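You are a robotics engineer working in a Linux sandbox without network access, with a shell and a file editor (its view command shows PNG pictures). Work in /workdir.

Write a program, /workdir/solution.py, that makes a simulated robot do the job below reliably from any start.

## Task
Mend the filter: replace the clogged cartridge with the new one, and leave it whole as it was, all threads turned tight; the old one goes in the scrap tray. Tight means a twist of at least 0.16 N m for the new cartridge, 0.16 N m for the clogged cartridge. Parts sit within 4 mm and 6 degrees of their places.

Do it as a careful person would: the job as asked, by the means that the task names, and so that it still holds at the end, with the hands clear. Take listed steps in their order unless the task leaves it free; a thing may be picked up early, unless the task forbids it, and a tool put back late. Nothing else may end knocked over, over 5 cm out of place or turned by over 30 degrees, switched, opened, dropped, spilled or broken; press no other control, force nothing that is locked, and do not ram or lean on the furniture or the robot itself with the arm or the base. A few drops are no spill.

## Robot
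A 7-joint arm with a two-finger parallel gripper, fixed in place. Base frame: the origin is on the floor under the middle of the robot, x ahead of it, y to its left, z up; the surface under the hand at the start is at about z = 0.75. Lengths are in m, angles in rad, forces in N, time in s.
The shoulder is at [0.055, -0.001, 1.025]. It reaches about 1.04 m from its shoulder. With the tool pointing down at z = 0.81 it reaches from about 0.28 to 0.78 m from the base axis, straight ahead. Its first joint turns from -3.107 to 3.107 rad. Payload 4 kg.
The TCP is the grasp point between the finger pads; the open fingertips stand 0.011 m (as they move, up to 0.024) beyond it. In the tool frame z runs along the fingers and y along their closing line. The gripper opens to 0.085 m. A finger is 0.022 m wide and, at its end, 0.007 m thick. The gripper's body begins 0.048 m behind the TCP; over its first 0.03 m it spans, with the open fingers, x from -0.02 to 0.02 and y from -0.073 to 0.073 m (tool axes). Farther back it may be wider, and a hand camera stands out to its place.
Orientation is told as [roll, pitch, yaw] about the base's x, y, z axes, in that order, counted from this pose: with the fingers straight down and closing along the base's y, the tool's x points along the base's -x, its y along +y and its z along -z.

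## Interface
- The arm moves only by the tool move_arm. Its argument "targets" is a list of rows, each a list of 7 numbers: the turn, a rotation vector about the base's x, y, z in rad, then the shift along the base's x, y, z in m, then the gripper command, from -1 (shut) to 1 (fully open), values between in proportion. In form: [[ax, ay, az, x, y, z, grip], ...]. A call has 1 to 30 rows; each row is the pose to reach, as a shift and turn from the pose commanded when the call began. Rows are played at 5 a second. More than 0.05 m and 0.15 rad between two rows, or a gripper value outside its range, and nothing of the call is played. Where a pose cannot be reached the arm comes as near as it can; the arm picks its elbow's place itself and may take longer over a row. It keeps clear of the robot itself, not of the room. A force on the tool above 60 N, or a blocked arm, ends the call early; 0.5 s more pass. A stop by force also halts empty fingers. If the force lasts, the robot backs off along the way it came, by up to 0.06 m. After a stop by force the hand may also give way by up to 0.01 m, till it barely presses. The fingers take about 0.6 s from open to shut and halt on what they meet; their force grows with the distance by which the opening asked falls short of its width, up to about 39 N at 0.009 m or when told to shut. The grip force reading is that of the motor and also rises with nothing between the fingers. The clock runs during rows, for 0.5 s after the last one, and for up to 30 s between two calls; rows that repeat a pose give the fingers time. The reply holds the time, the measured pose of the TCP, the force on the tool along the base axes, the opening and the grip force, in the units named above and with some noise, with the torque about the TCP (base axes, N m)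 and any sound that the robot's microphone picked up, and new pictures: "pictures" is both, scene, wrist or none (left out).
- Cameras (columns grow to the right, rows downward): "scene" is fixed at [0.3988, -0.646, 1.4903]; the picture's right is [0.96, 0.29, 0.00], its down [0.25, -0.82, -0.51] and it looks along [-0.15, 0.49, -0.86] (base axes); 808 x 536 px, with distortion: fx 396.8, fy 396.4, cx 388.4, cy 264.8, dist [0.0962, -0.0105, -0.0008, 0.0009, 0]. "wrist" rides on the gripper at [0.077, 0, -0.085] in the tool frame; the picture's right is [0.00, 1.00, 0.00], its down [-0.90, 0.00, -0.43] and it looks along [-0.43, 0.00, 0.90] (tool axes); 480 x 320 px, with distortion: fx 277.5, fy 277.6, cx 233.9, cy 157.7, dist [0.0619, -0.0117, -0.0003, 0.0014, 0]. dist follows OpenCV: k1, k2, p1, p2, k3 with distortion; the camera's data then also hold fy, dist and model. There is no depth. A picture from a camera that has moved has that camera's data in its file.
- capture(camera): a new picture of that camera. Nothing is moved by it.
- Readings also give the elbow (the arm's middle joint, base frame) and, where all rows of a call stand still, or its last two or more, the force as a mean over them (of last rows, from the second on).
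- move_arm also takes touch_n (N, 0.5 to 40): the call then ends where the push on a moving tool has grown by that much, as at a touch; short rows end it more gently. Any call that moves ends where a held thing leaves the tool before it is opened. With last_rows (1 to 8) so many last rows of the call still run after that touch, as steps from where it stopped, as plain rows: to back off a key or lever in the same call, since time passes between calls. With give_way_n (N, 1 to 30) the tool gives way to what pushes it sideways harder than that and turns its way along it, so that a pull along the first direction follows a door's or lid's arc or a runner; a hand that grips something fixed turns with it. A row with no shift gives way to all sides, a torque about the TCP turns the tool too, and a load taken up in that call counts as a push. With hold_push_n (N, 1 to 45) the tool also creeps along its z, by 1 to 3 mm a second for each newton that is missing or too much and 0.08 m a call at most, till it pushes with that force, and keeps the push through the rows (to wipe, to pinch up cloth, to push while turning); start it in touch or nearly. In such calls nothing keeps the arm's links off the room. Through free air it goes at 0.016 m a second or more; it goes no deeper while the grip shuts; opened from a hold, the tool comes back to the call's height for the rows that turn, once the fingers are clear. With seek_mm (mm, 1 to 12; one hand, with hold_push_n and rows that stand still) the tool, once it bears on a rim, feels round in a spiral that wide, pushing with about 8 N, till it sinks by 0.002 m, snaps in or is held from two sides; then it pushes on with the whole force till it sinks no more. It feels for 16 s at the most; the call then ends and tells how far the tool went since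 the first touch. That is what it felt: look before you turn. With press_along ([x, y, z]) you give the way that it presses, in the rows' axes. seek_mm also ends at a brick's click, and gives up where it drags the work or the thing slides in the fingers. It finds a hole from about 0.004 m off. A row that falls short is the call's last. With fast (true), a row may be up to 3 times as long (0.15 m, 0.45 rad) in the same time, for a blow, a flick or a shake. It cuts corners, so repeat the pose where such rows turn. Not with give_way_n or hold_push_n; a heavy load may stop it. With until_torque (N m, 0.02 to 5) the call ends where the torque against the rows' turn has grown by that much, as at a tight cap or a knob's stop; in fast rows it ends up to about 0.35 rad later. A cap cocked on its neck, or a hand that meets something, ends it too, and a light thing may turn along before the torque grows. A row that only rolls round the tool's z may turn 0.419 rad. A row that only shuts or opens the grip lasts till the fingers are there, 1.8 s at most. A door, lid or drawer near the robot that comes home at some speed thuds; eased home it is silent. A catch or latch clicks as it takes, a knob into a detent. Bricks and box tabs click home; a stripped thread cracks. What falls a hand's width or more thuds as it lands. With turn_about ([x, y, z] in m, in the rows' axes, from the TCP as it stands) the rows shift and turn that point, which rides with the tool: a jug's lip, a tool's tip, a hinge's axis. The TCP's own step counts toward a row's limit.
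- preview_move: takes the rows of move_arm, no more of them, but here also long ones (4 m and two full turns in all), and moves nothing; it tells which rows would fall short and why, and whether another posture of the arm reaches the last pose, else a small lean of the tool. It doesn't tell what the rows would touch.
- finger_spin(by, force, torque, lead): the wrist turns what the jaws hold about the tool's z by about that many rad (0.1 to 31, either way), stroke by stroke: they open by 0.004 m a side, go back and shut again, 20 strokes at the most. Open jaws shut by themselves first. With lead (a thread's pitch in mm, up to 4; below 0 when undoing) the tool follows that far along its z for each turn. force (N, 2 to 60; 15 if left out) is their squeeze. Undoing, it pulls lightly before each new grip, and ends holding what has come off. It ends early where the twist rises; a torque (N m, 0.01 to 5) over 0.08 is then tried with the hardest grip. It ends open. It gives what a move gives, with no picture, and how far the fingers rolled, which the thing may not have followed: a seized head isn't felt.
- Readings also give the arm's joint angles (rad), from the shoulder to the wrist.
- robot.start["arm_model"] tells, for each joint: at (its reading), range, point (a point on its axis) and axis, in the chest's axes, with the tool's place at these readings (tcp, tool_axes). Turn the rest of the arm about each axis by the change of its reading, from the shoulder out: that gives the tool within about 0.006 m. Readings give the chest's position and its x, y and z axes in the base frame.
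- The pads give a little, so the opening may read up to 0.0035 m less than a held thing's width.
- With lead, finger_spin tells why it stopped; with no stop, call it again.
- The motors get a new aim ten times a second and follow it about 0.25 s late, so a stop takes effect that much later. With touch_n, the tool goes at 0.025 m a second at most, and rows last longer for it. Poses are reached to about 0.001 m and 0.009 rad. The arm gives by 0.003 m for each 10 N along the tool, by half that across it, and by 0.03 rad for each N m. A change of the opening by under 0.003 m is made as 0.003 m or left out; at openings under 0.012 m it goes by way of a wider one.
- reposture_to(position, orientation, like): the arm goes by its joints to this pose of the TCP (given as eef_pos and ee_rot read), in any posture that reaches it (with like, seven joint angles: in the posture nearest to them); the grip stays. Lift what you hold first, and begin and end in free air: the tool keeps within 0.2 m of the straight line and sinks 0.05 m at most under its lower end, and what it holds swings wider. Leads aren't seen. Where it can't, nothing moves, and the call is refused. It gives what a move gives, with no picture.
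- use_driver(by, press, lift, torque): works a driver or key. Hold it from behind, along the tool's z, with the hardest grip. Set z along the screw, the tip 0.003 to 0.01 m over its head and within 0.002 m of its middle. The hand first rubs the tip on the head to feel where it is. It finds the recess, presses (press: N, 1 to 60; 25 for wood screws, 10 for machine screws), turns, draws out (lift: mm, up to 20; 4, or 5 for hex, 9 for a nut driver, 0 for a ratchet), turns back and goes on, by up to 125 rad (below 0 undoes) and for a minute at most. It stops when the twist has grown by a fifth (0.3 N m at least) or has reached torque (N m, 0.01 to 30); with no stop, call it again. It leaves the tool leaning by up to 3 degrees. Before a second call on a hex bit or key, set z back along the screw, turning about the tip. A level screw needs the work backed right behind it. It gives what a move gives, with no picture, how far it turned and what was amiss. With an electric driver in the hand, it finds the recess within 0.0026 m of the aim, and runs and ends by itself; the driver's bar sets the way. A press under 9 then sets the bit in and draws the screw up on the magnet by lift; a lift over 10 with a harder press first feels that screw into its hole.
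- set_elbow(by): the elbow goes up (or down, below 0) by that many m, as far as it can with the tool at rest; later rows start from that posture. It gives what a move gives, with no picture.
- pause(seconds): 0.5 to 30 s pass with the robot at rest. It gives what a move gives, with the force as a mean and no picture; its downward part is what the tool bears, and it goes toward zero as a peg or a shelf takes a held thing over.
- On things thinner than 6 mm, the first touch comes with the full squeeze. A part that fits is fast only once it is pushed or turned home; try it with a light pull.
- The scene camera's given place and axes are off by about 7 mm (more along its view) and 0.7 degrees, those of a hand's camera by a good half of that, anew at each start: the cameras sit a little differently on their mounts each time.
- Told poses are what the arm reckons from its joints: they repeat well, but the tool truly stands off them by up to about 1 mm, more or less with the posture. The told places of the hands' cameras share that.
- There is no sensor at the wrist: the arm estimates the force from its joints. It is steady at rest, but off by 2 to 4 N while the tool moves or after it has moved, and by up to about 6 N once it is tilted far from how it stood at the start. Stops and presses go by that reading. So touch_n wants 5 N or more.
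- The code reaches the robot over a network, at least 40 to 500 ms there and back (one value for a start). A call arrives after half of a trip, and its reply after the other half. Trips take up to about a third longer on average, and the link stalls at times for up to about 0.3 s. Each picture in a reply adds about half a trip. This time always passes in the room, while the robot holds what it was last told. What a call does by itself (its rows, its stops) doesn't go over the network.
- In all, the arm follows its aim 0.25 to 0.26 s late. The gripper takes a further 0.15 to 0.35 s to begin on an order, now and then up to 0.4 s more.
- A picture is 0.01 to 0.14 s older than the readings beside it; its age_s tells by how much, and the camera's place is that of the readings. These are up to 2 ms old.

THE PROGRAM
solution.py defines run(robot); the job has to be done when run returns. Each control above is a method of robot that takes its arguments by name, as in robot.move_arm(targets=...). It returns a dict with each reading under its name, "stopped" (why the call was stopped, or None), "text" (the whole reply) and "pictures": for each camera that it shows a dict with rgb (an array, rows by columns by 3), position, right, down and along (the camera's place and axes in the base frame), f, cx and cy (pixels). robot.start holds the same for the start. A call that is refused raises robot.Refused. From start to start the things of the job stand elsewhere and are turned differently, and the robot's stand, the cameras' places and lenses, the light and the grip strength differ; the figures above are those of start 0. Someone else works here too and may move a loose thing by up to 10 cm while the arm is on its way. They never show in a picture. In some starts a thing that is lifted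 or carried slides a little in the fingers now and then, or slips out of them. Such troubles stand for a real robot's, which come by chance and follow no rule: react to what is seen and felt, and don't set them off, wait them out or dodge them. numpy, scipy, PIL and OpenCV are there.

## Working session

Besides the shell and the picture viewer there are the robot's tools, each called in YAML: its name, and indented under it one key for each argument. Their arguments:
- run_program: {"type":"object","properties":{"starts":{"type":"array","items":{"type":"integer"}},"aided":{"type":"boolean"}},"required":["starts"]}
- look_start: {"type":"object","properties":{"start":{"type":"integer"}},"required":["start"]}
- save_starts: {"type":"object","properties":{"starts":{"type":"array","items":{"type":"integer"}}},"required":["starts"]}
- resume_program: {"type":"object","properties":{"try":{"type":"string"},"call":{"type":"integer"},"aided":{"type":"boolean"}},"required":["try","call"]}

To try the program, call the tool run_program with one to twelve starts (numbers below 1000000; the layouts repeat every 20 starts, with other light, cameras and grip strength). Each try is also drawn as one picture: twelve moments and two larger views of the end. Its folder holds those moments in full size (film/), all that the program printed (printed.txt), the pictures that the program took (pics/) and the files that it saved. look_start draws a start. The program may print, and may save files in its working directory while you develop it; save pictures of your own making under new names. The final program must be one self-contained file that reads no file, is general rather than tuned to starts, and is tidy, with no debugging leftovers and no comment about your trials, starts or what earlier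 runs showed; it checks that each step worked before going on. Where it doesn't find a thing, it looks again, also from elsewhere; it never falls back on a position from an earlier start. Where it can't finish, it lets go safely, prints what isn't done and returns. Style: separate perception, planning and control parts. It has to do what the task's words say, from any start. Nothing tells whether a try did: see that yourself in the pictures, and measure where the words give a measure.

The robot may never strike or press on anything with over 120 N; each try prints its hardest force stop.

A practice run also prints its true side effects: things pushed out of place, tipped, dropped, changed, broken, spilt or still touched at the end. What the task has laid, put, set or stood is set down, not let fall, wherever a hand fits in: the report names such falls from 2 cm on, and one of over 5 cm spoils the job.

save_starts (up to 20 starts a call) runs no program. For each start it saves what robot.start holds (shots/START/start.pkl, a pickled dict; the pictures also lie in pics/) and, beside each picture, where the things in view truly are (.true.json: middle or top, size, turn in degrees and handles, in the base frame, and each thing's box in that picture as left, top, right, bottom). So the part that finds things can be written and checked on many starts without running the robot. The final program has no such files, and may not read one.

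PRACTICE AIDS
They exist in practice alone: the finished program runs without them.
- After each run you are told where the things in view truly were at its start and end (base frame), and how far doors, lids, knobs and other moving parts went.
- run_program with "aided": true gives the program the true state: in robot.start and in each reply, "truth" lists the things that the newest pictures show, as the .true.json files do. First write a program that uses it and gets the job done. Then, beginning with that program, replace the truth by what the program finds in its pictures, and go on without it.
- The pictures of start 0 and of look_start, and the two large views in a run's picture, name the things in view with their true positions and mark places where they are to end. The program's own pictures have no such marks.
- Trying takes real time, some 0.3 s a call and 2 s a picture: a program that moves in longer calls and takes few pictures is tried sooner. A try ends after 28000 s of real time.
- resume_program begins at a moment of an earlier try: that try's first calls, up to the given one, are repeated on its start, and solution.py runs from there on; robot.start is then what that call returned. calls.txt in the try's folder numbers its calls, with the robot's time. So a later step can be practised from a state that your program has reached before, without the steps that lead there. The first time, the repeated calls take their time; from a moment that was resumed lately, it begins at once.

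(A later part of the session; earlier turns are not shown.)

```bash
cd /workdir && cat src/b_perc.py
```

```text
# =============================================================================
# Perception
# =============================================================================

SLIDE = np.eye(6)[[0, 1]]               # freedoms of a round thing on the table
SLIDE_AND_TURN = np.eye(6)[[0, 1, 5]]
SHIFT, FREE = np.eye(6)[:3], np.eye(6)
MOUNT_SPREAD = np.array([0.003] * 3 + [0.006] * 3)


def ramp(value, low, high):
    return np.clip((value - low) / (high - low), 0.0, 1.0)


def lookup(image, pixels):
    """Interpolated image values at an array of pixel positions of any shape."""
    flat = pixels.reshape(-1, 2).astype(np.float32)
    padded = np.concatenate([flat, np.zeros((-len(flat) % 512 + 512, 2), np.float32)])
    values = cv2.remap(image, padded.reshape(-1, 512, 2), None, cv2.INTER_LINEAR,
                       borderMode=cv2.BORDER_REPLICATE)
    return values.reshape(len(padded), -1)[:len(flat)].reshape(pixels.shape[:-1] + image.shape[2:])


@dataclass
class Optics:
    """What has been learnt about a camera: its mounting error and its hue of clay."""
    mount: np.ndarray
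    clay_hue: float = 19.0


class View:
    """One picture with its camera's geometry and its maps of materials."""

    def __init__(self, picture, optics, tool=None, opening=MAX_OPENING):
        self.optics, self.tool = optics, tool
        self.rgb = cv2.GaussianBlur(np.asarray(picture["rgb"], np.float32) / 255, (0, 0), 0.7)
        self.told = Pose(np.asarray(picture["position"], float),
                         np.array([picture[k] for k in ("right", "down", "along")], float).T)
        self.focal = np.array([picture["f"], picture.get("fy", picture["f"])], float)
        self.centre = np.array([picture["cx"], picture["cy"]], float)
        self.dist = np.asarray(picture.get("dist", np.zeros(5)), float)
        self.clear = np.zeros(self.rgb.shape[:2], np.float32)
        self.clear[2:-2, 2:-2] = 1.0
        self._maps = {}
        if tool is not None:
            self._hide_fingers(opening)

    def _hide_fingers(self, opening):
        tip = fingertip_depth(opening) + 0.003
        for side in (-1, 1):
            for half, inner, outer, back, front in ((0.014, -0.002, 0.014, -0.03, tip),
                                                    (0.021, 0.002, 0.045, -0.05, tip - 0.036)):
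                self.hide(self.tool.place(np.array(
                    [[x, side * (opening / 2 + y), z]
                     for x in (-half, half) for y in (inner, outer) for z in (back, front)])))

    def hide(self, points):
        """Disregards what lies behind the convex body with these corners."""
        cv2.fillConvexPoly(self.clear, self.hull(points), 0.0)

    def hull(self, points):
        pixels = np.clip(self.project(points), -4000, 4000)
        return cv2.convexHull(np.round(pixels).astype(np.int32))

    def camera(self, mount=None):
        mount = self.optics.mount if mount is None else mount
        return self.told.compose(Pose(mount[:3], turn(mount[3:])))

    def project(self, points, mount=None):
        camera = self.camera(mount)
        local = (points - camera.p) @ camera.R
        flat = local[..., :2] / np.maximum(local[..., 2:], 1e-3)
        x, y = flat[..., 0], flat[..., 1]
        k1, k2, p1, p2, k3 = self.dist
        r2 = np.minimum(x * x + y * y, 4.0)
        radial = 1 + r2 * (k1 + r2 * (k2 + r2 * k3))
        bent = np.stack([x * radial + 2 * p1 * x * y + p2 * (r2 + 2 * x * x),
                         y * radial + 2 * p2 * x * y + p1 * (r2 + 2 * y * y)], -1)
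        return bent * self.focal + self.centre

    def on_level(self, pixel, z):
        """The point at height z that a pixel shows."""
        bent = (np.asarray(pixel, float) - self.centre) / self.focal
        flat = cv2.undistortPoints(bent.reshape(1, 1, 2), np.eye(3), self.dist).ravel()
        camera = self.camera()
        ray = camera.R @ np.append(flat, 1.0)
        return camera.p + ray * (z - camera.p[2]) / min(ray[2], -1e-3)

    def sample(self, material, points):
        """How much the points look like the material, and which of them are in view."""
        pixels = self.project(points)
        return lookup(self.material(material), pixels), lookup(self.clear, pixels) > 0.9

    def material(self, name):
        key = (name, self.optics.clay_hue)
        if key not in self._maps:
            self._maps[key] = self._classify(name).astype(np.float32)
        return self._maps[key]

    def _classify(self, name):
        hue, saturation, value = cv2.split(cv2.cvtColor(self.rgb, cv2.COLOR_RGB2HSV))
        hue = (hue + 180) % 360 - 180
        red, _, blue = cv2.split(self.rgb)
        clay_hue, light = self.optics.clay_hue, np.percentile(value, 90)
        yellowish = ramp(hue, clay_hue + 2.5, clay_hue + 6.5)
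        pale = ramp(saturation * value / (value + 0.1), 0.42, 0.16)
        if name == "hue":
            return hue
        if name == "clay":
            return ramp(hue, 5, 10) * (1 - yellowish) * ramp(saturation, 0.4, 0.55)
        if name == "smooth clay":
            shade = np.log(value + 0.1)
            slope = np.hypot(*np.gradient(cv2.GaussianBlur(shade, (0, 0), 1.0)))
            return self.material("clay") * ramp(slope, 0.025, 0.008)
        if name == "wood":
            return yellowish * ramp(hue, 54, 46) * saturation * np.sqrt(value / light)
        if name == "blue":
            return ramp((blue - red) / (blue + red + 0.1), -0.03, 0.12)
        if name == "grey":
            return pale
        if name == "white":
            return pale * ramp(value / light, 0.3, 0.7)
        if name == "brown":
            return ramp(hue, clay_hue + 1, clay_hue + 6) * ramp(saturation, 0.3, 0.45)
        return ramp(value / light, 0.55, 0.3) * ramp(saturation * value / light, 0.25, 0.12)


# A shape is a list of convex pieces, each a material and the piece's corner points.
# A piece with no material is not sought; it only blots out the edges that meet it.
def cartridge_shape(material):
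    arc = np.linspace(0, np.pi / 2, 5)
    rounded = [ring(BODY_RADIUS - 0.013 * (1 - np.cos(a)),
                    CARTRIDGE_LENGTH - 0.013 * (1 - np.sin(a)), 32) for a in arc]
    return [("blue", np.vstack([ring(CAP_RADIUS, z, 32) for z in (0.0, CAP_LENGTH)])),
            (material, np.vstack([ring(BODY_RADIUS, CAP_LENGTH, 32), *rounded]))]


def rectangle(half, z, steps=(-1, 1)):
    return np.array([[half[0] * a, half[1] * b, z] for a in steps for b in steps
                     if max(abs(a), abs(b)) == 1])


def on_leaflet(across, up):
    """Points of the leaflet's face; its frame has x along the foot and y to the back."""
    across, up = np.broadcast_arrays(across, up)
    return np.stack([across, up * LEAFLET_LEAN, up * LEAFLET_HEIGHT], -1).reshape(-1, 3)


NEW, OLD = "white", "brown"
POT_WALL = np.vstack([ring(POT_RADIUS - 0.003, z) for z in (0.02, POT_HEIGHT - 0.01)])
POT_SHAPE = [("clay", ring(POT_RADIUS, POT_HEIGHT, 96)), (None, POT_WALL)]
LID_SHAPE = [("clay", np.vstack([ring(POT_RADIUS, z, 96) for z in (LID_PLUG, LID_EDGE)]))]
LID_ON_SHAPE = LID_SHAPE + [(None, POT_WALL - UP * (LID_ON_Z - TABLE_Z))]
STUD_SHAPE = [("white", np.vstack([ring(STUD_RADIUS, z, 24) for z in (SEAT_HEIGHT, STUD_HEIGHT)]))]
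TRAY_SHAPE = [("grey", np.vstack([rectangle(TRAY_HALF - 0.008, TRAY_HEIGHT) + point
                                  for point in ring(0.008, 0.0, 12)]))]
LEAFLET_SHAPE = [("white", on_leaflet([[-LEAFLET_HALF], [LEAFLET_HALF]], [0.0, 1.0]))]


def outline(view, corners, spacing=3.0):
    """Points along the silhouette of a convex piece, and their outward pixel normals."""
    pixels = view.project(corners)
    order = cv2.convexHull(pixels.astype(np.float32), returnPoints=False).ravel()
    order = np.append(order, order[0])
    sides = np.diff(pixels[order], axis=0)
    run = np.append(0.0, np.cumsum(np.linalg.norm(sides, axis=1)))
    marks = np.linspace(0, run[-1], int(np.clip(run[-1] / spacing, 24, 240)), endpoint=False)
    side = np.searchsorted(run, marks, side="right") - 1
    share = ((marks - run[side]) / (run[side + 1] - run[side]))[:, None]
    points = corners[order[side]] * (1 - share) + corners[order[side + 1]] * share
    normals = unit(sides[side] @ np.array([[0.0, -1.0], [1.0, 0.0]]))
    outward = ((pixels[order[side]] - pixels[order].mean(0)) * normals).sum(1)
    return points, normals * np.sign(outward)[:, None]


def find_edges(view, shape, pose, width):
    """Seeks the shape's outline in the picture, up to width pixels from where it is expected.

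    Gives points of the shape, their normals, the edge pixels and the edges' strengths.
    """
    found = []
    offsets = np.arange(-width - 3.0, width + 3.1, 0.5)
    for material, corners in shape:
        if material is None:
            continue
        points, normals = outline(view, pose.place(corners))
        pixels = view.project(points)
        usable = lookup(view.clear, pixels) > 0.9
        for _, other in shape:
            if other is not corners:
                hull = view.hull(pose.place(other))
                usable &= [cv2.pointPolygonTest(hull, tuple(map(float, q)), True) < -0.5
                           for q in pixels]
        points, normals, pixels = points[usable], normals[usable], pixels[usable]
        if not len(points):
            continue
        lines = pixels[:, None] + offsets[None, :, None] * normals[:, None]
        colour, kind = lookup(view.rgb, lines), lookup(view.material(material), lines)
        inner, outer = colour[:, 3:-9], colour[:, 9:-3]
        step = np.linalg.norm(inner - outer, axis=-1) / (0.15 + (inner + outer).mean(-1) / 2)
        step *= lookup(view.clear, lines)[:, 6:-6] > 0.9
        score = step * (0.1 + kind[:, :-12]) * (1.1 - 0.8 * kind[:, 12:])
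        score *= 1 - 0.5 * (offsets[6:-6] / width) ** 2
        best = score.argmax(1)
        near = np.abs(np.arange(step.shape[1]) - best[:, None]) <= 4
        peak = np.maximum(step - 0.75 * (step * near).max(1, keepdims=True), 0) * near + 1e-9
        edge = (peak * offsets[6:-6]).sum(1) / peak.sum(1)
        found.append((pose.inverse().place(points), normals, pixels + edge[:, None] * normals,
                      ramp(score.max(1), 0.01, 0.12)))
    if not found:
        return np.zeros((0, 3)), np.zeros((0, 2)), np.zeros((0, 2)), np.zeros(0)
    return [np.concatenate(column) for column in zip(*found)]


def misfit(view, edges, pose, mount=None):
    points, normals, pixels, _ = edges
    return ((view.project(pose.place(points), mount) - pixels) * normals).sum(1)


def fit_outline(views, shape, pose, freedoms, widths=(10, 6, 3, 3)):
    """Moves a shape onto its edges in the views; gives its pose and the share of edges met."""
    for width in widths:
        edges = [find_edges(view, shape, pose, width) for view in views]
        strength = np.concatenate([e[3] for e in edges])
        if len(strength) < 15:
            return pose, 0.0

        def errors(amounts, start=pose, edges=edges):
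            trial = start.moved(amounts @ freedoms)
            return np.concatenate([misfit(v, e, trial) for v, e in zip(views, edges)])

        amounts = least_squares(lambda a: np.append(errors(a) * strength, 20 * a),
                                np.zeros(len(freedoms)), loss="cauchy", f_scale=width / 5,
                                x_scale=0.01, max_nfev=30).x
        support = np.mean((np.abs(errors(amounts)) < 1.5) & (strength > 0.3))
        pose = pose.moved(amounts @ freedoms)
    return pose, float(support)


def grid(centre, half, step):
    steps = np.arange(-half, half + step / 2, step)
    return np.asarray(centre)[:2] + np.stack(np.meshgrid(steps, steps), -1).reshape(-1, 2)


def mean_look(views, material, points):
    """Mean likeness to the material over the last axis of points; nan if mostly unseen."""
    total = count = 0.0
    for view in views:
        values, seen = view.sample(material, points)
        total, count = total + (values * seen).sum(-1), count + seen.sum(-1)
    return np.where(count >= 0.5 * points.shape[-2], total / np.maximum(count, 1), np.nan)


def best_match(views, material, inside, outside, places, yaws=(0.0,), z=TABLE_Z):
    """The pose at which the inside points show the material and the outside ones do not."""
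    best, best_score = None, 0.0
    origins = at_height(places, z)[:, None]
    for yaw in yaws if len(places) else ():
        axes = turn(UP * yaw).T
        score = np.nan_to_num(mean_look(views, material, origins + inside @ axes)
                              - mean_look(views, material, origins + outside @ axes))
        if score.max() > best_score:
            best, best_score = upright(places[score.argmax()], z, yaw), float(score.max())
    return best, best_score


def guess_disc(views, z, near, within):
    """Rough place of a clay disc as wide as the pot whose top edge is at height z."""
    places = grid(near, within, 0.012)
    places = places[apart(places, SHOULDER) < 0.85]
    inside = np.vstack([ring(r, 0.0, 12) for r in (0.045, 0.083)])
    return best_match(views, "clay", inside, ring(0.112, 0.0, 24), places, z=z)


def find_round(views, shape, z, near, within, least=0.55):
    """The lid or the open pot with its foot at height z, or None."""
    top = z + shape[0][1][:, 2].max()
    guess, score = guess_disc(views, top, near, within)
    if score < 0.3:
        return None
    closer, _ = best_match(views, "clay", ring(POT_RADIUS - 0.005, 0.0),
                           ring(POT_RADIUS + 0.006, 0.0), grid(guess.p, 0.033, 0.003), z=top)
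    pose, support = fit_outline(views, shape, upright((closer or guess).p, z), SLIDE, (6, 4, 3))
    note('round', support, **{'pot' if shape is POT_SHAPE else 'lid': pose})
    return pose if support > least else None


def looks_covered(view, pot):
    """Whether clay is seen all along the line where a cartridge would stand in the pot."""
    heights = np.linspace(SEAT_HEIGHT, SEAT_HEIGHT + CARTRIDGE_LENGTH, 8)
    clay = mean_look([view], "clay", pot.place(np.array([ring(0.008, z, 8) for z in heights])))
    note('covered', np.sort(clay))
    return np.sort(np.nan_to_num(clay))[0] > 0.4


def guess_lid(views, pot):
    """Rough poses of the lid: flat on the table, flat on the pot, and leaning on the pot."""
    inside = np.vstack([ring(r, LID_EDGE, 16) for r in (0.06, 0.075, 0.088)])
    edge = ring(POT_RADIUS, LID_EDGE)
    guesses = []
    for z, within in ((TABLE_Z, 0.5), (RIM_Z - LID_PLUG / 2, POT_RADIUS)):
        places = grid(pot.p, within, 0.005)
        places = places[mean_look(views, "clay", at_height(places, z)[:, None] + inside[::6]) > 0.6]
        guesses.append(best_match(views, "smooth clay", inside, edge, places, z=z)[0])
    leaning = []
    for tilt in np.radians(np.arange(48, 76, 4)):
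        R = turn([0.0, tilt, 0.0])
        low = np.array([POT_RADIUS + POT_HEIGHT / np.tan(tilt), 0.0, 0.0])
        lid = Pose(low - POT_RADIUS * R[:, 0], R)
        spun, score = best_match(views, "smooth clay", lid.place(inside), lid.place(edge),
                                 pot.p[None], np.radians(np.arange(0, 360, 3)))
        leaning.append((score, spun and spun.compose(lid)))
    guesses.append(max(leaning, key=lambda guess: guess[0])[1])
    return [guess for guess in guesses if guess]


def find_lid(views, pot, prior=None):
    """The lid, however it lies, or None; with a prior it is sought near that alone."""
    fits, widths = [], (10, 6, 4, 3, 3)
    for guess in [prior] if prior else guess_lid(views, pot):
        options = [(FREE, 0.0), (SHIFT, 0.08), (SLIDE, 0.12)]
        for freedoms, bonus in options if stands(guess) else options[:1]:
            pose, support = fit_outline(views, LID_SHAPE, guess, freedoms, widths)
            face = mean_look(views, "smooth clay", pose.place(ring(0.07, LID_EDGE + 0.005)))
            rim = apart(pose.p, pot.p) < 0.015 and not looks_covered(views[0], pot)
            if face > 0.5 and not rim:
                fits.append((support + bonus, pose))
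    score, pose = max(fits, key=lambda fit: fit[0], default=(0.0, None))
    note('lid', *[f[0] for f in fits], lid=pose)
    return pose if score > 0.6 else None


def find_stud(views, near, within):
    """The pot's pose as given by its bare stud on the washer, or None."""
    washer = ring(WASHER_RADIUS - 0.004, SEAT_HEIGHT, 12)
    guess, score = best_match(views, "grey", washer, ring(WASHER_RADIUS + 0.011, SEAT_HEIGHT, 12),
                              grid(near, within, 0.003))
    if score < 0.4:
        return None
    pot, support = fit_outline(views, STUD_SHAPE, guess, SLIDE, (6, 4, 3, 3))
    contrast = (mean_look(views, "white", pot.place(ring(STUD_RADIUS / 2, STUD_HEIGHT, 8)))
                - mean_look(views, "white", pot.place(washer)))
    note('stud', score, support, contrast, pot=pot)
    return pot if support > 0.6 and contrast > 0.2 else None


def calibrate(views, lid):
    """Learns the hand camera's mounting error from several views of the lid."""
    optics = views[0].optics
    hues = [values[seen] for values, seen in
            (view.sample("hue", lid.place(ring(0.07, LID_EDGE))) for view in views)]
    optics.clay_hue = float(np.median(np.concatenate(hues)))
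    for width in (14, 6, 3):
        edges = [find_edges(view, LID_ON_SHAPE, lid, width) for view in views]

        def errors(x, start=lid, edges=edges):
            trial = start.moved(x[6:] @ SLIDE)
            return np.concatenate([misfit(v, e, trial, x[:6]) * e[3] for v, e in zip(views, edges)])

        def robust(x, scale=width / 5, errors=errors):
            error = errors(x)
            return np.append(error / np.sqrt(1 + (error / scale) ** 2), 2 * x[:6] / MOUNT_SPREAD)

        x = least_squares(robust, np.append(optics.mount, [0.0, 0.0]), x_scale=0.003).x
        support = np.mean(np.abs(errors(x)) < 1.0)
        optics.mount, lid = x[:6], lid.moved(x[6:] @ SLIDE)
    return lid, float(support)


def find_tray(views, places):
    steps = (-1, -0.5, 0, 0.5, 1)
    inside = np.vstack([rectangle(TRAY_HALF - margin, TRAY_HEIGHT, steps)
                        for margin in (0.012, 0.035)])
    outside = rectangle(TRAY_HALF + 0.012, TRAY_HEIGHT, steps)
    places = places[mean_look(views, "grey", at_height(places, TABLE_Z)[:, None] + inside) > 0.4]
    guess, score = best_match(views, "grey", inside, outside, places, np.radians(range(0, 180, 10)))
    if score < 0.3:
        return None
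    fits = [fit_outline(views, TRAY_SHAPE, guess.moved(np.eye(6)[5] * yaw), SLIDE_AND_TURN)
            for yaw in (0.0, np.pi / 2)]
    tray, support = max(fits, key=lambda fit: fit[1])
    note('tray', support, tray=tray)
    return tray if support > 0.4 else None


def find_leaflet(views, pot):
    across, up = np.linspace(-0.19, 0.19, 9), np.linspace(0.05, 0.6, 5)
    sides = np.array([[-1.0], [1.0]])
    inside = np.vstack([on_leaflet(across, 0.03), on_leaflet(sides * (LEAFLET_HALF - 0.01), up)])
    outside = np.vstack([on_leaflet(across, 0.0) - [0.0, 0.02, 0.0],
                         on_leaflet(sides * (LEAFLET_HALF + 0.02), up)])
    places = grid(pot.p, 0.5, 0.015)
    places = places[mean_look(views, "white", at_height(places, TABLE_Z)[:, None]
                              + ring(0.02, 0.0, 8)) > 0.15]
    yaws = azimuth(pot.p) - np.pi / 2 + np.radians(np.arange(-75, 76, 5))
    guess, score = best_match(views, "white", inside, outside, places, yaws)
    if score < 0.3:
        return None
    leaflet, support = fit_outline(views, LEAFLET_SHAPE, guess, SLIDE_AND_TURN)
    note('leaflet', support)
    return leaflet if support > 0.35 else None


def likeness(views, shape, pose):
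    """How well the pieces' materials fill the shape's silhouette and end at it."""
    scores = []
    for view in views:
        masks = [cv2.fillConvexPoly(np.zeros(view.clear.shape, np.uint8),
                                    view.hull(pose.place(corners)), 1) for _, corners in shape]
        whole = np.max(masks, axis=0)
        size = int(np.sqrt(whole.sum()) / 6) * 2 + 3
        around = (cv2.dilate(whole, np.ones((size, size), np.uint8)) > whole) & (view.clear > 0)
        own = [(mask > np.sum(masks, axis=0) - mask) & (view.clear > 0) for mask in masks]
        if min(mask.sum() for mask in own) >= 8 and around.any():
            scores.append(np.mean([view.material(name)[mask].mean()
                                   - 0.5 * view.material(name)[around].mean()
                                   for (name, _), mask in zip(shape, own)]))
    return float(np.mean(scores)) if scores else 0.0


def blue_spots(view):
    count, _, stats, centres = cv2.connectedComponentsWithStats(
        ((view.material("blue") > 0.5) & (view.clear > 0)).astype(np.uint8))
    return [centres[i] for i in range(1, count) if stats[i, cv2.CC_STAT_AREA] >= 8]


def guess_cartridge(view, shape, spot, tilt, floor):
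    """The likeliest cartridge of this tilt on the floor whose cap shows at the spot."""
    leant = turn([0.0, tilt, 0.0])
    foot_z = floor - min((corners @ leant.T)[:, 2].min() for _, corners in shape)
    towards = view.camera().p - view.on_level(spot, floor + 0.02)
    guesses = []
    for yaw in np.radians(np.arange(0, 360, 15)) if tilt else [0.0]:
        R = turn(UP * yaw) @ leant
        axis = R[:, 2]
        seen = axis * CAP_LENGTH / 2 + 0.018 * unit(towards - (towards @ axis) * axis)
        pose = Pose(view.on_level(spot, foot_z + seen[2]) - seen, R)
        guesses.append((likeness([view], shape, pose), pose))
    return max(guesses, key=lambda guess: guess[0])


def find_cartridge(views, material, allowed, prior=None, floor=TABLE_Z):
    """A cartridge where allowed(point) holds, or None.

    It is first sought standing or lying flat, and only then leaning on something.
    """
    shape = cartridge_shape(material)
    spots = [(view, spot) for view in views for spot in blue_spots(view)
             if allowed(view.on_level(spot, floor + 0.035))]

    def fit(guess, freedoms, penalty):
        size = np.mean([v.focal[0] / np.linalg.norm(v.camera().p - guess.p) for v in views])
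        widths = (int(0.016 * size) + 2, int(0.009 * size) + 2, 5, 3, 3)
        pose, support = fit_outline(views, shape, guess, freedoms, widths)
        good = allowed(middle_of(pose)) and support > 0.5
        return (support + likeness(views, shape, pose) - penalty if good else 0.0), pose

    def guesses(tilts, count):
        found = [guess_cartridge(view, shape, spot, tilt, floor)
                 for view, spot in spots for tilt in np.radians(tilts)]
        return [pose for _, pose in sorted(found, key=lambda guess: -guess[0])[:count]]

    priors = [prior] if prior else []
    fits = [fit(guess, SLIDE if stands(guess) else SLIDE_AND_TURN, 0.0)
            for guess in [settled(pose, floor) for pose in priors] + guesses((0, 92), 5)]
    if max((score for score, _ in fits), default=0.0) < 1.3:
        others = priors + [pose for _, pose in fits[:3]] + guesses((20, 40, 60, 75, 110), 6)
        fits += [fit(guess, FREE, 0.15) for guess in others]
    score, pose = max(fits, key=lambda fit: fit[0], default=(0.0, None))
    note('cartridge', score, len(fits), **{'cart' if material == NEW else 'old': pose})
    return pose if score > 0.9 else None


def find_held(view, shape, held):
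    """The pose in the tool frame of a thing in the fingers, or None.

    It may have slid or swung between the pads; one held crosswise may also sit askew.
    """
    expected, closing = view.tool.compose(held), view.tool.R[:, 1]
    askew = unit(np.cross(closing, expected.R[:, 2]))
    freedoms = np.vstack([SHIFT, [0, 0, 0, *closing], [0, 0, 0, *askew]])
    near, far = (8, 4, 3), (24, 14, 8, 4, 3)
    fits = []
    for count, widths, bonus in ((3, near, 0.12), (3, far, 0.1), (4, far, 0.05), (5, far, 0.0)):
        pose, support = fit_outline([view], shape, expected, freedoms[:count], widths)
        fits.append((support + bonus, pose))
    score, pose = max(fits, key=lambda fit: fit[0])
    note('held', *[f[0] for f in fits], pose.p - expected.p, **{'lid' if shape is LID_SHAPE else 'cart' if shape[-1][0] == NEW else 'old': pose})
    return view.tool.inverse().compose(pose) if score > 0.6 else None


def find_table(views, pot, things):
    """Corners of the convex part of the table top seen around the pot."""
    step, half = 0.008, 0.64
    places = grid(pot.p, half, step)
    side = int(round(np.sqrt(len(places))))
    total, count = np.zeros(len(places)), np.zeros(len(places))
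    for view in views:
        pixels = view.project(at_height(places, TABLE_Z))
        clear = view.clear.copy()
        for corners in things:
            cv2.fillConvexPoly(clear, view.hull(corners), 0.0)
        seen = lookup(cv2.erode(clear, np.ones((3, 3), np.uint8)), pixels) > 0.9
        total += lookup(view.material("wood"), pixels) * seen
        count += seen
    wood = total / np.maximum(count, 1)
    typical = np.median(wood[(count > 0) & (apart(places, pot.p) < 0.2)])
    mask = (wood > 0.68 * typical) | (apart(places, pot.p) < 0.14)
    mask = cv2.morphologyEx(mask.reshape(side, side).astype(np.uint8), cv2.MORPH_OPEN,
                            np.ones((3, 3), np.uint8))
    labels = cv2.connectedComponents(mask)[1].ravel()
    top = (labels == labels[apart(places, pot.p).argmin()]) & (wood > 0.68 * typical)
    return cv2.convexHull(places[top].astype(np.float32)).reshape(-1, 2).astype(float)
```

```bash
cd /workdir && cat src/d_plan.py; cat dev/inject.py dev/suffix.py
```

```text
def prism_gap(across, above):
    """Signed distance to a solid, from the distances to its side and to its end."""
    return (np.hypot(np.maximum(across, 0), np.maximum(above, 0))
            + np.minimum(np.maximum(across, above), 0))


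def cartridge_gap(cartridge, points):
    local = cartridge.inverse().place(points)
    radial, along = np.hypot(local[..., 0], local[..., 1]), local[..., 2]
    body = prism_gap(radial - BODY_RADIUS + 0.012,
                     np.maximum(along - CARTRIDGE_LENGTH + 0.012, 0.012 - along)) - 0.012
    return np.minimum(body, prism_gap(radial - CAP_RADIUS, np.maximum(along - CAP_LENGTH, -along)))


def table_margin(table, points):
    """How far inside the table's edge the points lie."""
    inward = unit(np.roll(table, -1, 0) - table) @ np.array([[0.0, 1.0], [-1.0, 0.0]])
    inward *= np.sign(((table.mean(0) - table) * inward).sum(1))[:, None]
    return (np.asarray(points)[..., :2] @ inward.T - (table * inward).sum(1)).min(-1)


def pot_gap(pot, points):
    off, high = apart(points, pot.p), points[..., 2] - TABLE_Z
    hollow = np.minimum(np.interp(high, BOWL_HEIGHTS, BOWL_RADII) - off, high - BOWL_HEIGHTS[0])
    return np.maximum(prism_gap(off - POT_RADIUS, high - POT_HEIGHT), hollow)


def lid_gap(lid, points):
    local = lid.inverse().place(points)
    off, high = np.hypot(local[..., 0], local[..., 1]), local[..., 2]
    dome = np.interp(off, (0.0, POT_RADIUS), (LID_DOME + 0.003, LID_EDGE + 0.003))
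    return np.minimum(prism_gap(off - POT_RADIUS, np.maximum(high - dome, -high)),
                      prism_gap(off - KNOB_WIDTH / 2, np.maximum(high - LID_HEIGHT, -high)))


def tray_gap(tray, points):
    local = tray.inverse().place(points)
    off = prism_gap(*np.moveaxis(np.abs(local[..., :2]) - TRAY_HALF, -1, 0))
    hollow = np.minimum(-off - 0.005, local[..., 2] - TRAY_FLOOR)
    return np.maximum(prism_gap(off, local[..., 2] - TRAY_HEIGHT), hollow)


def leaflet_gap(leaflet, points):
    x, y, high = np.moveaxis(leaflet.inverse().place(points), -1, 0)
    face = (high * LEAFLET_LEAN - y * LEAFLET_HEIGHT) / np.hypot(LEAFLET_LEAN, LEAFLET_HEIGHT)
    return prism_gap(np.abs(x) - LEAFLET_HALF,
                     np.max([face, -y, y - LEAFLET_DEPTH, high - LEAFLET_HEIGHT], 0))


@dataclass
class Layout:
    """Where things are; None for what is in the hand, on the stud or not known."""
    table: np.ndarray = None
    pot: Pose = None
    lid: Pose = None
    tray: Pose = None
    leaflet: Pose = None
    new: Pose = None
    old: Pose = None

    @property
    def lid_is_aside(self):
        return self.lid is not None and stands(self.lid) and self.lid.p[2] < TABLE_Z + 0.01

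    def in_pot(self, point):
        return apart(point, self.pot.p) < BOWL_RADII[1]

    def in_tray(self, point):
        return np.all(np.abs(self.tray.inverse().place(point)[:2]) < TRAY_HALF - 0.02)

    def gap(self, points):
        """Distance from the points to the nearest thing on the table."""
        things = ((self.pot, pot_gap), (self.lid, lid_gap), (self.tray, tray_gap),
                  (self.leaflet, leaflet_gap), (self.new, cartridge_gap), (self.old, cartridge_gap))
        return np.min([gap(thing, points) for thing, gap in things if thing], axis=0)

    def floor_gap(self, places):
        return np.min([self.gap(at_height(places, TABLE_Z + z)) for z in (0.002, 0.026)], axis=0)


def hand_balls(opening):
    """The hand as balls (x, y, z, radius) in the tool frame; the fingertips come first."""
    tip, half = fingertip_depth(opening), opening / 2
    balls = [(x, s * (half + y), tip, 0.0) for s in (-1, 1) for x in (-0.011, 0.011)
             for y in (0.0, 0.007)]
    for s in (-1, 1):
        balls += [(x, s * (half + 0.005), tip - 0.02, 0.005) for x in (-0.006, 0.006)]
        balls += [(0, s * (half + 0.014), tip - 0.042, 0.014),
                  (0, s * (half + 0.011), tip - 0.065, 0.021), (0, s * 0.04, -0.08, 0.026),
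                  (0.058, s * 0.026, -0.155, 0.024)]
    balls += [(x, 0, -0.06, 0.012) for x in (-0.01, 0.01)]
    balls += [(0, 0, z, 0.044) for z in np.arange(-0.11, -0.3, -0.04)]
    balls += [(0.079, 0, -0.097, 0.023), (-0.044, 0, -0.097, 0.023), (-0.044, 0, -0.115, 0.023)]
    return np.array(balls, float)


FINGERTIPS = 8


def cartridge_balls(held):
    centres = np.vstack([ring(0.018, 0.009, 8), np.outer([0.035, 0.06, 0.083], UP)])
    return np.column_stack([held.place(centres), [0.011] * 8 + [0.026] * 3])


def lid_balls(held):
    centres = held.place(np.vstack([ring(r, 0.012, 24) for r in (0.04, POT_RADIUS - 0.01)]))
    return np.column_stack([centres, np.full(len(centres), 0.012)])


def placed(p, R, balls):
    return p[..., None, :] + balls[:, :3] @ np.swapaxes(R, -1, -2)


def room(layout, p, R, balls):
    """Least gap between the arm, at one pose or many, and the things and the table."""
    _, wrist, elbow, _ = arm_posture(p, R)
    along = np.array([0.0, 0.25, 0.5])[:, None]
    centres = np.concatenate([placed(p, R, balls), wrist[..., None, :] * (1 - along)
                              + elbow[..., None, :] * along], -2)
    radii = np.append(balls[:, 3], [0.06] * len(along))
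    over_table = centres[..., FINGERTIPS + 4:, 2] - TABLE_Z - radii[FINGERTIPS + 4:]
    return np.minimum((layout.gap(centres) - radii).min(-1), over_table.min(-1) + 0.012)


def pose_cost(layout, p, R, balls):
    """0 for a pose with room to spare and an easy posture; inf for one that will not do."""
    effort = strain(p, R)
    cost = np.full(effort.shape, np.inf)
    able = effort < 1.0
    space = room(layout, p[able], R[able], balls)
    cost[able] = np.where(space > -0.004, effort[able] ** 2 + 3 * ramp(space, 0.03, 0.005) ** 2
                          + 30 * ramp(space, 0.005, -0.004), np.inf)
    return cost


def stacked(poses):
    return np.array([pose.p for pose in poses]), np.array([pose.R for pose in poses])


def plan_transit(layout, a, b, balls, roll, lowest):
    """The lowest way up, across and down from a to b that keeps clear, or None."""
    best, best_cost = None, np.inf
    for straighten in (False, True):
        for rise in np.append(np.arange(0.0, 0.17, 0.015), (0.19, 0.23)):
            z = max(min(a.p[2], b.p[2]), lowest) + rise
            stops = [within_reach(Pose(at_height(end.p, max(z, end.p[2])), end.R), 0.0)
                     for end in (a, b)]
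            if straighten:
                stops[1:1] = [within_reach(Pose(stop.p, tool_axes(swing_and_heading(stop.R)[1])))
                              for stop in stops]
            stops, path = [a, *stops, b], []
            for leg, (start, end) in enumerate(zip(stops, stops[1:]), 1):
                if np.linalg.norm(end.p - start.p) + np.abs(end.R - start.R).max() > 1e-4:
                    path += route(start, end, roll if 2 * leg == len(stops) else None)
            p, R = stacked([a, *path, b])
            space, effort = room(layout, p, R, balls), strain(p, R, free_roll=True)
            to_ends = [np.linalg.norm(p - end.p, axis=1)
                       + 0.1 * np.abs(R - end.R).max((1, 2)) for end in (a, b)]
            wanted = np.min([np.full(len(p), 0.02), space[0] - 0.003 + 0.15 * to_ends[0],
                             space[-1] - 0.003 + 0.15 * to_ends[1]], axis=0)
            rolls = np.abs(np.unwrap(np.append(roll, arm_posture(p, R)[3][:, 6])))[1:]
            overdone = max(effort.max() - max(1.05, effort[0] + 0.1),
                           rolls.max() - max(2.9, rolls[0] + 0.2), 0.0)
            cost = max((wanted - space).max(), 0.0) + 0.03 * overdone
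            if cost == 0.0:
                return path or [b]
            if cost < best_cost and space.min() > min(space[0], space[-1], 0.008) - 0.003:
                best, best_cost = path or [b], cost
    return best


def plan_heading(layout, points, balls, roll=0.0):
    """A heading for the tool, pointing down, that serves at all of the points.

    Of the good ones, it is that which brings the last joint nearest to the given roll.
    """
    offsets = np.linspace(-2.1, 2.1, 15)
    headings = azimuth(np.mean(points, axis=0)) + np.pi + offsets
    cost = 0.05 * np.abs(offsets - roll)
    for point in points:
        poses = [within_reach(Pose(point, tool_axes(heading))) for heading in headings]
        cost += np.minimum(pose_cost(layout, *stacked(poses), balls), 100.0)
    return headings[cost.argmin()]


def free_places(layout, margin, space, step=0.02):
    places = grid(layout.pot.p, 0.5, step)
    places = places[(table_margin(layout.table, places) > margin)
                    & (np.abs(apart(places, SHOULDER) - 0.49) < 0.2)]
    return places[layout.floor_gap(places) > space]


def plan_lid_place(layout):
    """A place on the table for the lid, or None."""
    layout = replace(layout, lid=None)
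    places = free_places(layout, 0.045, POT_RADIUS + 0.008, step=0.01)
    if not len(places):
        return None
    cost = (2 * ramp(table_margin(layout.table, places), 0.11, 0.045) ** 2
            + 2 * ramp(layout.floor_gap(places) - POT_RADIUS, 0.04, 0.008) ** 2
            + 2 * ramp(apart(places, SHOULDER), 0.6, 0.69) + ramp(apart(places, SHOULDER), 0.36, 0.29)
            + apart(places, layout.pot.p))
    return upright(places[cost.argmin()])


def plan_upright(layout, tool, held, foot):
    """The tool pose, as little turned as may be, that has the held part upright on a point."""
    R = righted(tool.compose(held)).R
    yaws = np.radians(np.arange(-180, 180, 15))
    poses = [Pose(foot, turn(UP * yaw) @ R).compose(held.inverse()) for yaw in yaws]
    cost = np.minimum(pose_cost(layout, *stacked(poses), hand_balls(0.072)), 100.0)
    return poses[np.argmin(cost + 2 * np.abs(yaws))]


@dataclass
class Grasp:
    tool: Pose
    opening: float
    held: Pose                          # the part in the tool frame
    cost: float = 0.0


def top_grasp(part, grip, heading):
    tool = Pose(part.advanced(grip).p, tool_axes(heading))
    return Grasp(tool, MAX_OPENING, tool.inverse().compose(part))


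def knob_grasps(lid):
    """Grasps of the knob of a tilted lid."""
    grasps = []
    for heading, pitch in product(np.radians(np.arange(0, 360, 15)), np.radians([-25, -12, 0, 12, 25])):
        in_lid = Pose(UP * (KNOB_GRIP + 0.005 * abs(pitch)), tool_axes(heading, pitch))
        grasps.append(Grasp(lid.compose(in_lid), 0.07, in_lid.inverse(), 2 * abs(pitch)))
    return grasps


def side_grasps(cartridge, pitches, rolls=(0.0,), skews=(0.0,), stations=(0.05, 0.062, 0.075)):
    """Grasps across a cartridge that lies or leans.

    The fingers are pitched towards its cap, rolled about its axis, and skewed about the
    vertical; on shutting they turn it by the skew.
    """
    yaw = np.arctan2(-cartridge.R[1, 2], -cartridge.R[0, 2])
    closed, grasps = hand_balls(0.06), []
    for pitch, roll, skew, flip in product(pitches, rolls, skews, (0.0, np.pi)):
        turned = turn(UP * skew) @ cartridge.R
        axis = turned[:, 2]
        R = turn(axis * roll) @ tool_axes(yaw + skew, pitch) @ turn(UP * flip)
        outward = turn(axis * roll) @ unit(UP - axis[2] * axis)
        tight = abs(roll) > 0.2 or axis[2] > 0.3
        opening = min(0.052 / np.cos(skew) + 0.04 * abs(np.tan(skew)) + (0.012 if tight else 0.02),
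                      MAX_OPENING)
        tips = np.vstack([hand_balls(w)[:FINGERTIPS, :3] for w in (opening, 2 * BODY_RADIUS)]) @ R.T
        for station in stations:
            point = cartridge.advanced(station).p
            back = max((TABLE_Z + 0.003 - point[2] - tips[:, 2].min()) / outward[2], 0.002)
            bite = -(tips[FINGERTIPS:] @ outward).min() - back
            tool = Pose(point + back * outward, R)
            held = tool.inverse().compose(Pose(point - station * axis, turned))
            cost = (3 * ramp(bite, 0.016, 0.005) ** 2 + abs(roll) + 5 * abs(skew)
                    + 8 * abs(station - 0.066))
            if bite > 0.005 and (cartridge_gap(held, closed[:, :3]) - closed[:, 3]).min() > 0.002:
                grasps.append(Grasp(tool, opening, held, float(cost)))
    return grasps


def rate_grasps(layout, grasps, lift=0.0):
    """The grasps that can be made and lifted, with the cost of their poses added."""
    rated = []
    for opening in {grasp.opening for grasp in grasps}:
        group = [grasp for grasp in grasps if grasp.opening == opening]
        p, R = stacked([grasp.tool for grasp in group])
        costs = np.max([pose_cost(layout, p + shift, R, hand_balls(opening))
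                        for shift in (0.0, -STAND_OFF * R[..., 2], lift * UP)], axis=0)
        rated += [replace(g, cost=g.cost + c) for g, c in zip(group, costs) if np.isfinite(c)]
    return rated


def spread_over(places, tool, z):
    """The tool's pose, given for a thing at the origin, for every place and many yaws."""
    spins = turn(np.outer(np.radians(np.arange(0, 360, 15)), UP))
    p = at_height(places, z)[:, None] + spins @ tool.p
    return p.reshape(-1, 3), np.tile(spins @ tool.R, (len(places), 1, 1))


def best_poses(p, R, cost):
    return [Pose(p[i], R[i]) for i in np.argsort(cost)[:30] if np.isfinite(cost[i])]


def plan_stand(layout, held, near):
    """Tool poses, the best first, that stand a held cartridge on the table."""
    places = free_places(layout, 0.05, CAP_RADIUS + 0.025)
    lid_place = None if layout.lid_is_aside else plan_lid_place(layout)
    if not len(places):
        return []
    extra = (ramp(table_margin(layout.table, places), 0.13, 0.05) ** 2 + apart(places, near)
             + 2 * ramp(layout.floor_gap(places), 0.085, 0.05) ** 2
             + 3 * ramp(apart(places, SHOULDER), 0.62, 0.69) + ramp(apart(places, SHOULDER), 0.4, 0.3))
    if lid_place:
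        extra += 5 * ramp(apart(places, lid_place.p), POT_RADIUS + 0.085, POT_RADIUS + 0.05)
    p, R = spread_over(places, held.inverse(), TABLE_Z)
    cost = pose_cost(layout, p, R, hand_balls(0.072)) + np.repeat(extra, len(p) // len(places))
    return best_poses(p, R, cost)


def plan_lay(layout, held, near):
    """Tool poses, the best first, that lay a held cartridge where it can be grasped well."""
    places = free_places(layout, 0.07, CAP_RADIUS + 0.015)
    if not len(places):
        return []
    model = lying([0.0, 0.0], np.pi).shifted(-UP * TABLE_Z)
    sides = [Pose(model.p, model.R @ turn(UP * a)).compose(held.inverse())
             for a in np.radians(np.arange(0, 360, 2))]
    p, R = spread_over(places, min(sides, key=lambda tool: abs(tool.R[2, 1]) + tool.R[2, 2]), TABLE_Z)
    cost = pose_cost(layout, p, R, hand_balls(0.072))
    regrasps = side_grasps(model.shifted(UP * TABLE_Z), np.radians([35, 45]), stations=(0.075,))
    cost += np.min([pose_cost(layout, *spread_over(places, g.tool, 0.0), hand_balls(g.opening))
                    for g in regrasps], axis=0)
    ends = [spread_over(places, Pose(model.advanced(s).p * [1, 1, 0], np.eye(3)), TABLE_Z)[0]
            for s in (0.0, CARTRIDGE_LENGTH)]
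    cost += np.repeat(apart(places, near), len(p) // len(places))
    for end in ends:
        cost += (10 * ramp(layout.floor_gap(end), 0.06, 0.03) ** 2
                 + 2 * ramp(table_margin(layout.table, end), 0.12, 0.04) ** 2)
    return best_poses(p, R, cost)


def standing_tilt(held):
    """The tool's tilt from straight down when the held cartridge stands upright."""
    return np.arccos(np.clip(-held.R[2, 2], -1, 1))


MAX_STANDING_TILT = np.radians(72)


def plan_cartridge_grasp(layout, cartridge, failed):
    """The best grasp of a cartridge, or None.

    Those that let it be stood up are preferred, those like the failed tool poses avoided.
    """
    if stands(cartridge):
        point = cartridge.advanced(TOP_GRIP).p
        return top_grasp(cartridge, TOP_GRIP,
                         plan_heading(layout, [point], hand_balls(MAX_OPENING), roll=0.9))
    lies = abs(cartridge.R[2, 2]) < 0.3
    grasps = side_grasps(cartridge, np.radians(np.arange(-50, 56, 7.5)),
                         np.radians([-28, -22, -15, -8, 0, 8, 15, 22, 28]),
                         np.radians([-26, -14, 0, 14, 26] if lies else [0]),
                         (0.05, 0.062, 0.075) if lies else (0.035, 0.05, 0.062, 0.075, 0.085))
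    grasps = rate_grasps(layout, grasps, POT_HEIGHT * layout.in_pot(middle_of(cartridge)))
    for grasp in grasps:
        tilt = standing_tilt(grasp.held)
        grasp.cost += (2.5 + 0.5 * abs(tilt - np.pi / 2) if tilt > MAX_STANDING_TILT
                       else 1.5 * ramp(tilt, np.radians(48), MAX_STANDING_TILT) ** 2)
        grasp.cost += 3 * sum(np.linalg.norm(turn_between(tool.R, grasp.tool.R)) < 0.25
                              and apart(tool.p, grasp.tool.p) < 0.03 for tool in failed)
    return min(grasps, key=lambda grasp: grasp.cost, default=None)


def plan_lid_grasp(layout, lid, heading):
    """The best grasp of the lid, or None; if it lies flat, that with the given heading."""
    if stands(lid):
        return top_grasp(lid, KNOB_GRIP, heading)
    return min(rate_grasps(layout, knob_grasps(lid), 0.05), key=lambda g: g.cost, default=None)


# ---- development only: deliberate drops
import sys, zlib
SCENARIOS = __SCEN__
STOP_AFTER = __STOP__
_play = Arm.play
INJ = {}
def _stack():
    f, names = sys._getframe(2), []
    while f:
        names.append(f.f_code.co_name); f = f.f_back
    return names
class Finished(Exception): pass
def play(self, poses, **options):
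    if not INJ:
        rng = np.random.default_rng(zlib.crc32(np.asarray(self.robot.start['pictures']['scene']['rgb']).tobytes()))
        INJ.update(rng=rng, todo=SCENARIOS[rng.integers(len(SCENARIOS))])
    rng, todo, st = INJ['rng'], INJ['todo'], _stack()
    wanted = {'old_lift': ['unscrew', 'rise'], 'old_carry': ['remove_old', 'hover'], 'new_carry': ['lower_over_stud', 'hover'],
              'new_down': ['lower_over_stud', 'move'], 'lid_off': ['open_filter', 'set_down'], 'lid_on': ['close_filter', 'travel'],
              'side': ['stand_up', 'set_down']}.get(todo)
    if wanted and all(w in st for w in wanted) and not (todo == 'new_down' and 'hover' in st) and self.asked == 0.0 and self.width > 0.03 and len(poses) > 4:
        INJ['todo'] = None
        k = int(rng.integers(2, len(poses) - 1))
        if todo == 'lid_off': k = min(k, int(rng.integers(1, 7)))
        off = bearing(rng.uniform(0, 7)) * rng.uniform(0.002, 0.02) if todo in ('old_lift', 'new_down') else np.zeros(3)
        if todo == 'old_lift': poses = [p.shifted(off * (i + 1) / k) for i, p in enumerate(poses[:k])]
        if todo == 'new_down': poses = poses[:k] + [poses[k - 1].shifted(off)]; k += 1
        rows = self.rows(poses[:k] + [poses[k - 1]] * 4)
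        for r in rows[k:]: r[6] = 0.6
        self.reading = self.robot.move_arm(targets=rows)
        _play(self, [self.pose.shifted(UP * 0.03)] * 3)
        _play(self, [self.pose] * 3)
        print('INJECT', todo, CALLS[0], np.round(poses[k - 1].p, 3), np.round(off, 3))
        if STOP_AFTER: raise Finished()
        return 'the held thing left the tool'
    return _play(self, poses, **options)
Arm.play = play
if STOP_AFTER:
    def run(robot):
        job = Job(robot)
        try:
            for step in (job.survey, job.stand_up, job.open_filter, job.remove_old, job.fit_new, job.close_filter):
                attempt(job, step, (Trouble,), 3)
        except Finished:
            job.recover()
            pot = job.layout.pot
            for roll in (0.0, 2.0, -2.0):
                job.hover(at_height(pot.p, RIM_Z + 0.115) + 0.03 * bearing(azimuth(pot.p) + np.pi + roll), azimuth(pot.p) + np.pi + roll); job.look()
            job.look_around()
            for n, t in TRUTH.items():
                if 'cartridge' in n and 'washer' not in n or 'lid' in n: print(n, np.round(np.array(t['centre']) - pot.p, 3), t['tilt'], t['foot_top_z'])


# ---- development logging
import pickle, sys, time
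LOG = []; TRUTH = {}; CALLS = [0]
def _tag():
    f, names = sys._getframe(2), []
    while f:
        if f.f_code.co_name not in ('run', '_run', 'play', 'follow', '<module>', 'picture', 'call') and f.f_globals is globals(): names.append(f.f_code.co_name)
        f = f.f_back
    return '/'.join(names[::-1])
def _fmt(v):
    if isinstance(v, np.ndarray): return str(np.round(v * 1e3, 1).tolist()).replace(' ', '')
    if isinstance(v, (float, np.floating)): return '%.3g' % v
    if isinstance(v, tuple): return ' '.join(map(_fmt, v))
    return str(v)
NOTES = []
def note(tag, *a, **k):
    s = [_fmt(v) for v in a]
    for key, pose in k.items():
        name = {'cart': 'new cartridge', 'before': 'new cartridge', 'lid': 'clay filter lid', 'pot': 'clay filter pot', 'tray': 'scrap tray', 'old': 'clogged cartridge'}[key]
        t = TRUTH.get(name)
        if pose is not None and t and 'centre' in t:
            p = middle_of(pose) if 'cartridge' in name else pose.p
            s.append(key + '_err' + _fmt((p - t['centre'])[:3 if 'cartridge' in name else 2]))
            if 'cartridge' in name: s.append('tilt %.0f/%.0f' % (np.degrees(np.arccos(pose.R[2, 2])), t['tilt']))
    NOTES.append('%d %s %s' % (CALLS[0], tag, ' '.join(s)))
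class Logged:
    def __init__(self, robot):
        self._r, self.start, self.Refused = robot, robot.start, robot.Refused
        self._keep('start', 'start', {}, robot.start)
    def _keep(self, tag, name, kw, r):
        for t in r.get('truth') or []: TRUTH[t['name']] = t
        r = dict(r)
        r['pictures'] = {c: dict(p, rgb=cv2.imencode('.png', np.asarray(p['rgb']), [cv2.IMWRITE_PNG_COMPRESSION, 1])[1]) for c, p in (r.get('pictures') or {}).items()}
        LOG.append((tag, name, kw, r))
    def __getattr__(self, name):
        def call(**kw):
            r = getattr(self._r, name)(**kw); CALLS[0] += 1
            self._keep(_tag(), name, kw, r)
            return r
        return call
_run = run
def run(robot):
    try:
        _run(Logged(robot))
    except Exception:
        import traceback; print(traceback.format_exc()[-900:])
    finally:
        pickle.dump(LOG, open('log2.pkl', 'wb'))
        open('notes.txt', 'w').write('\n'.join(NOTES) + '\n')
```

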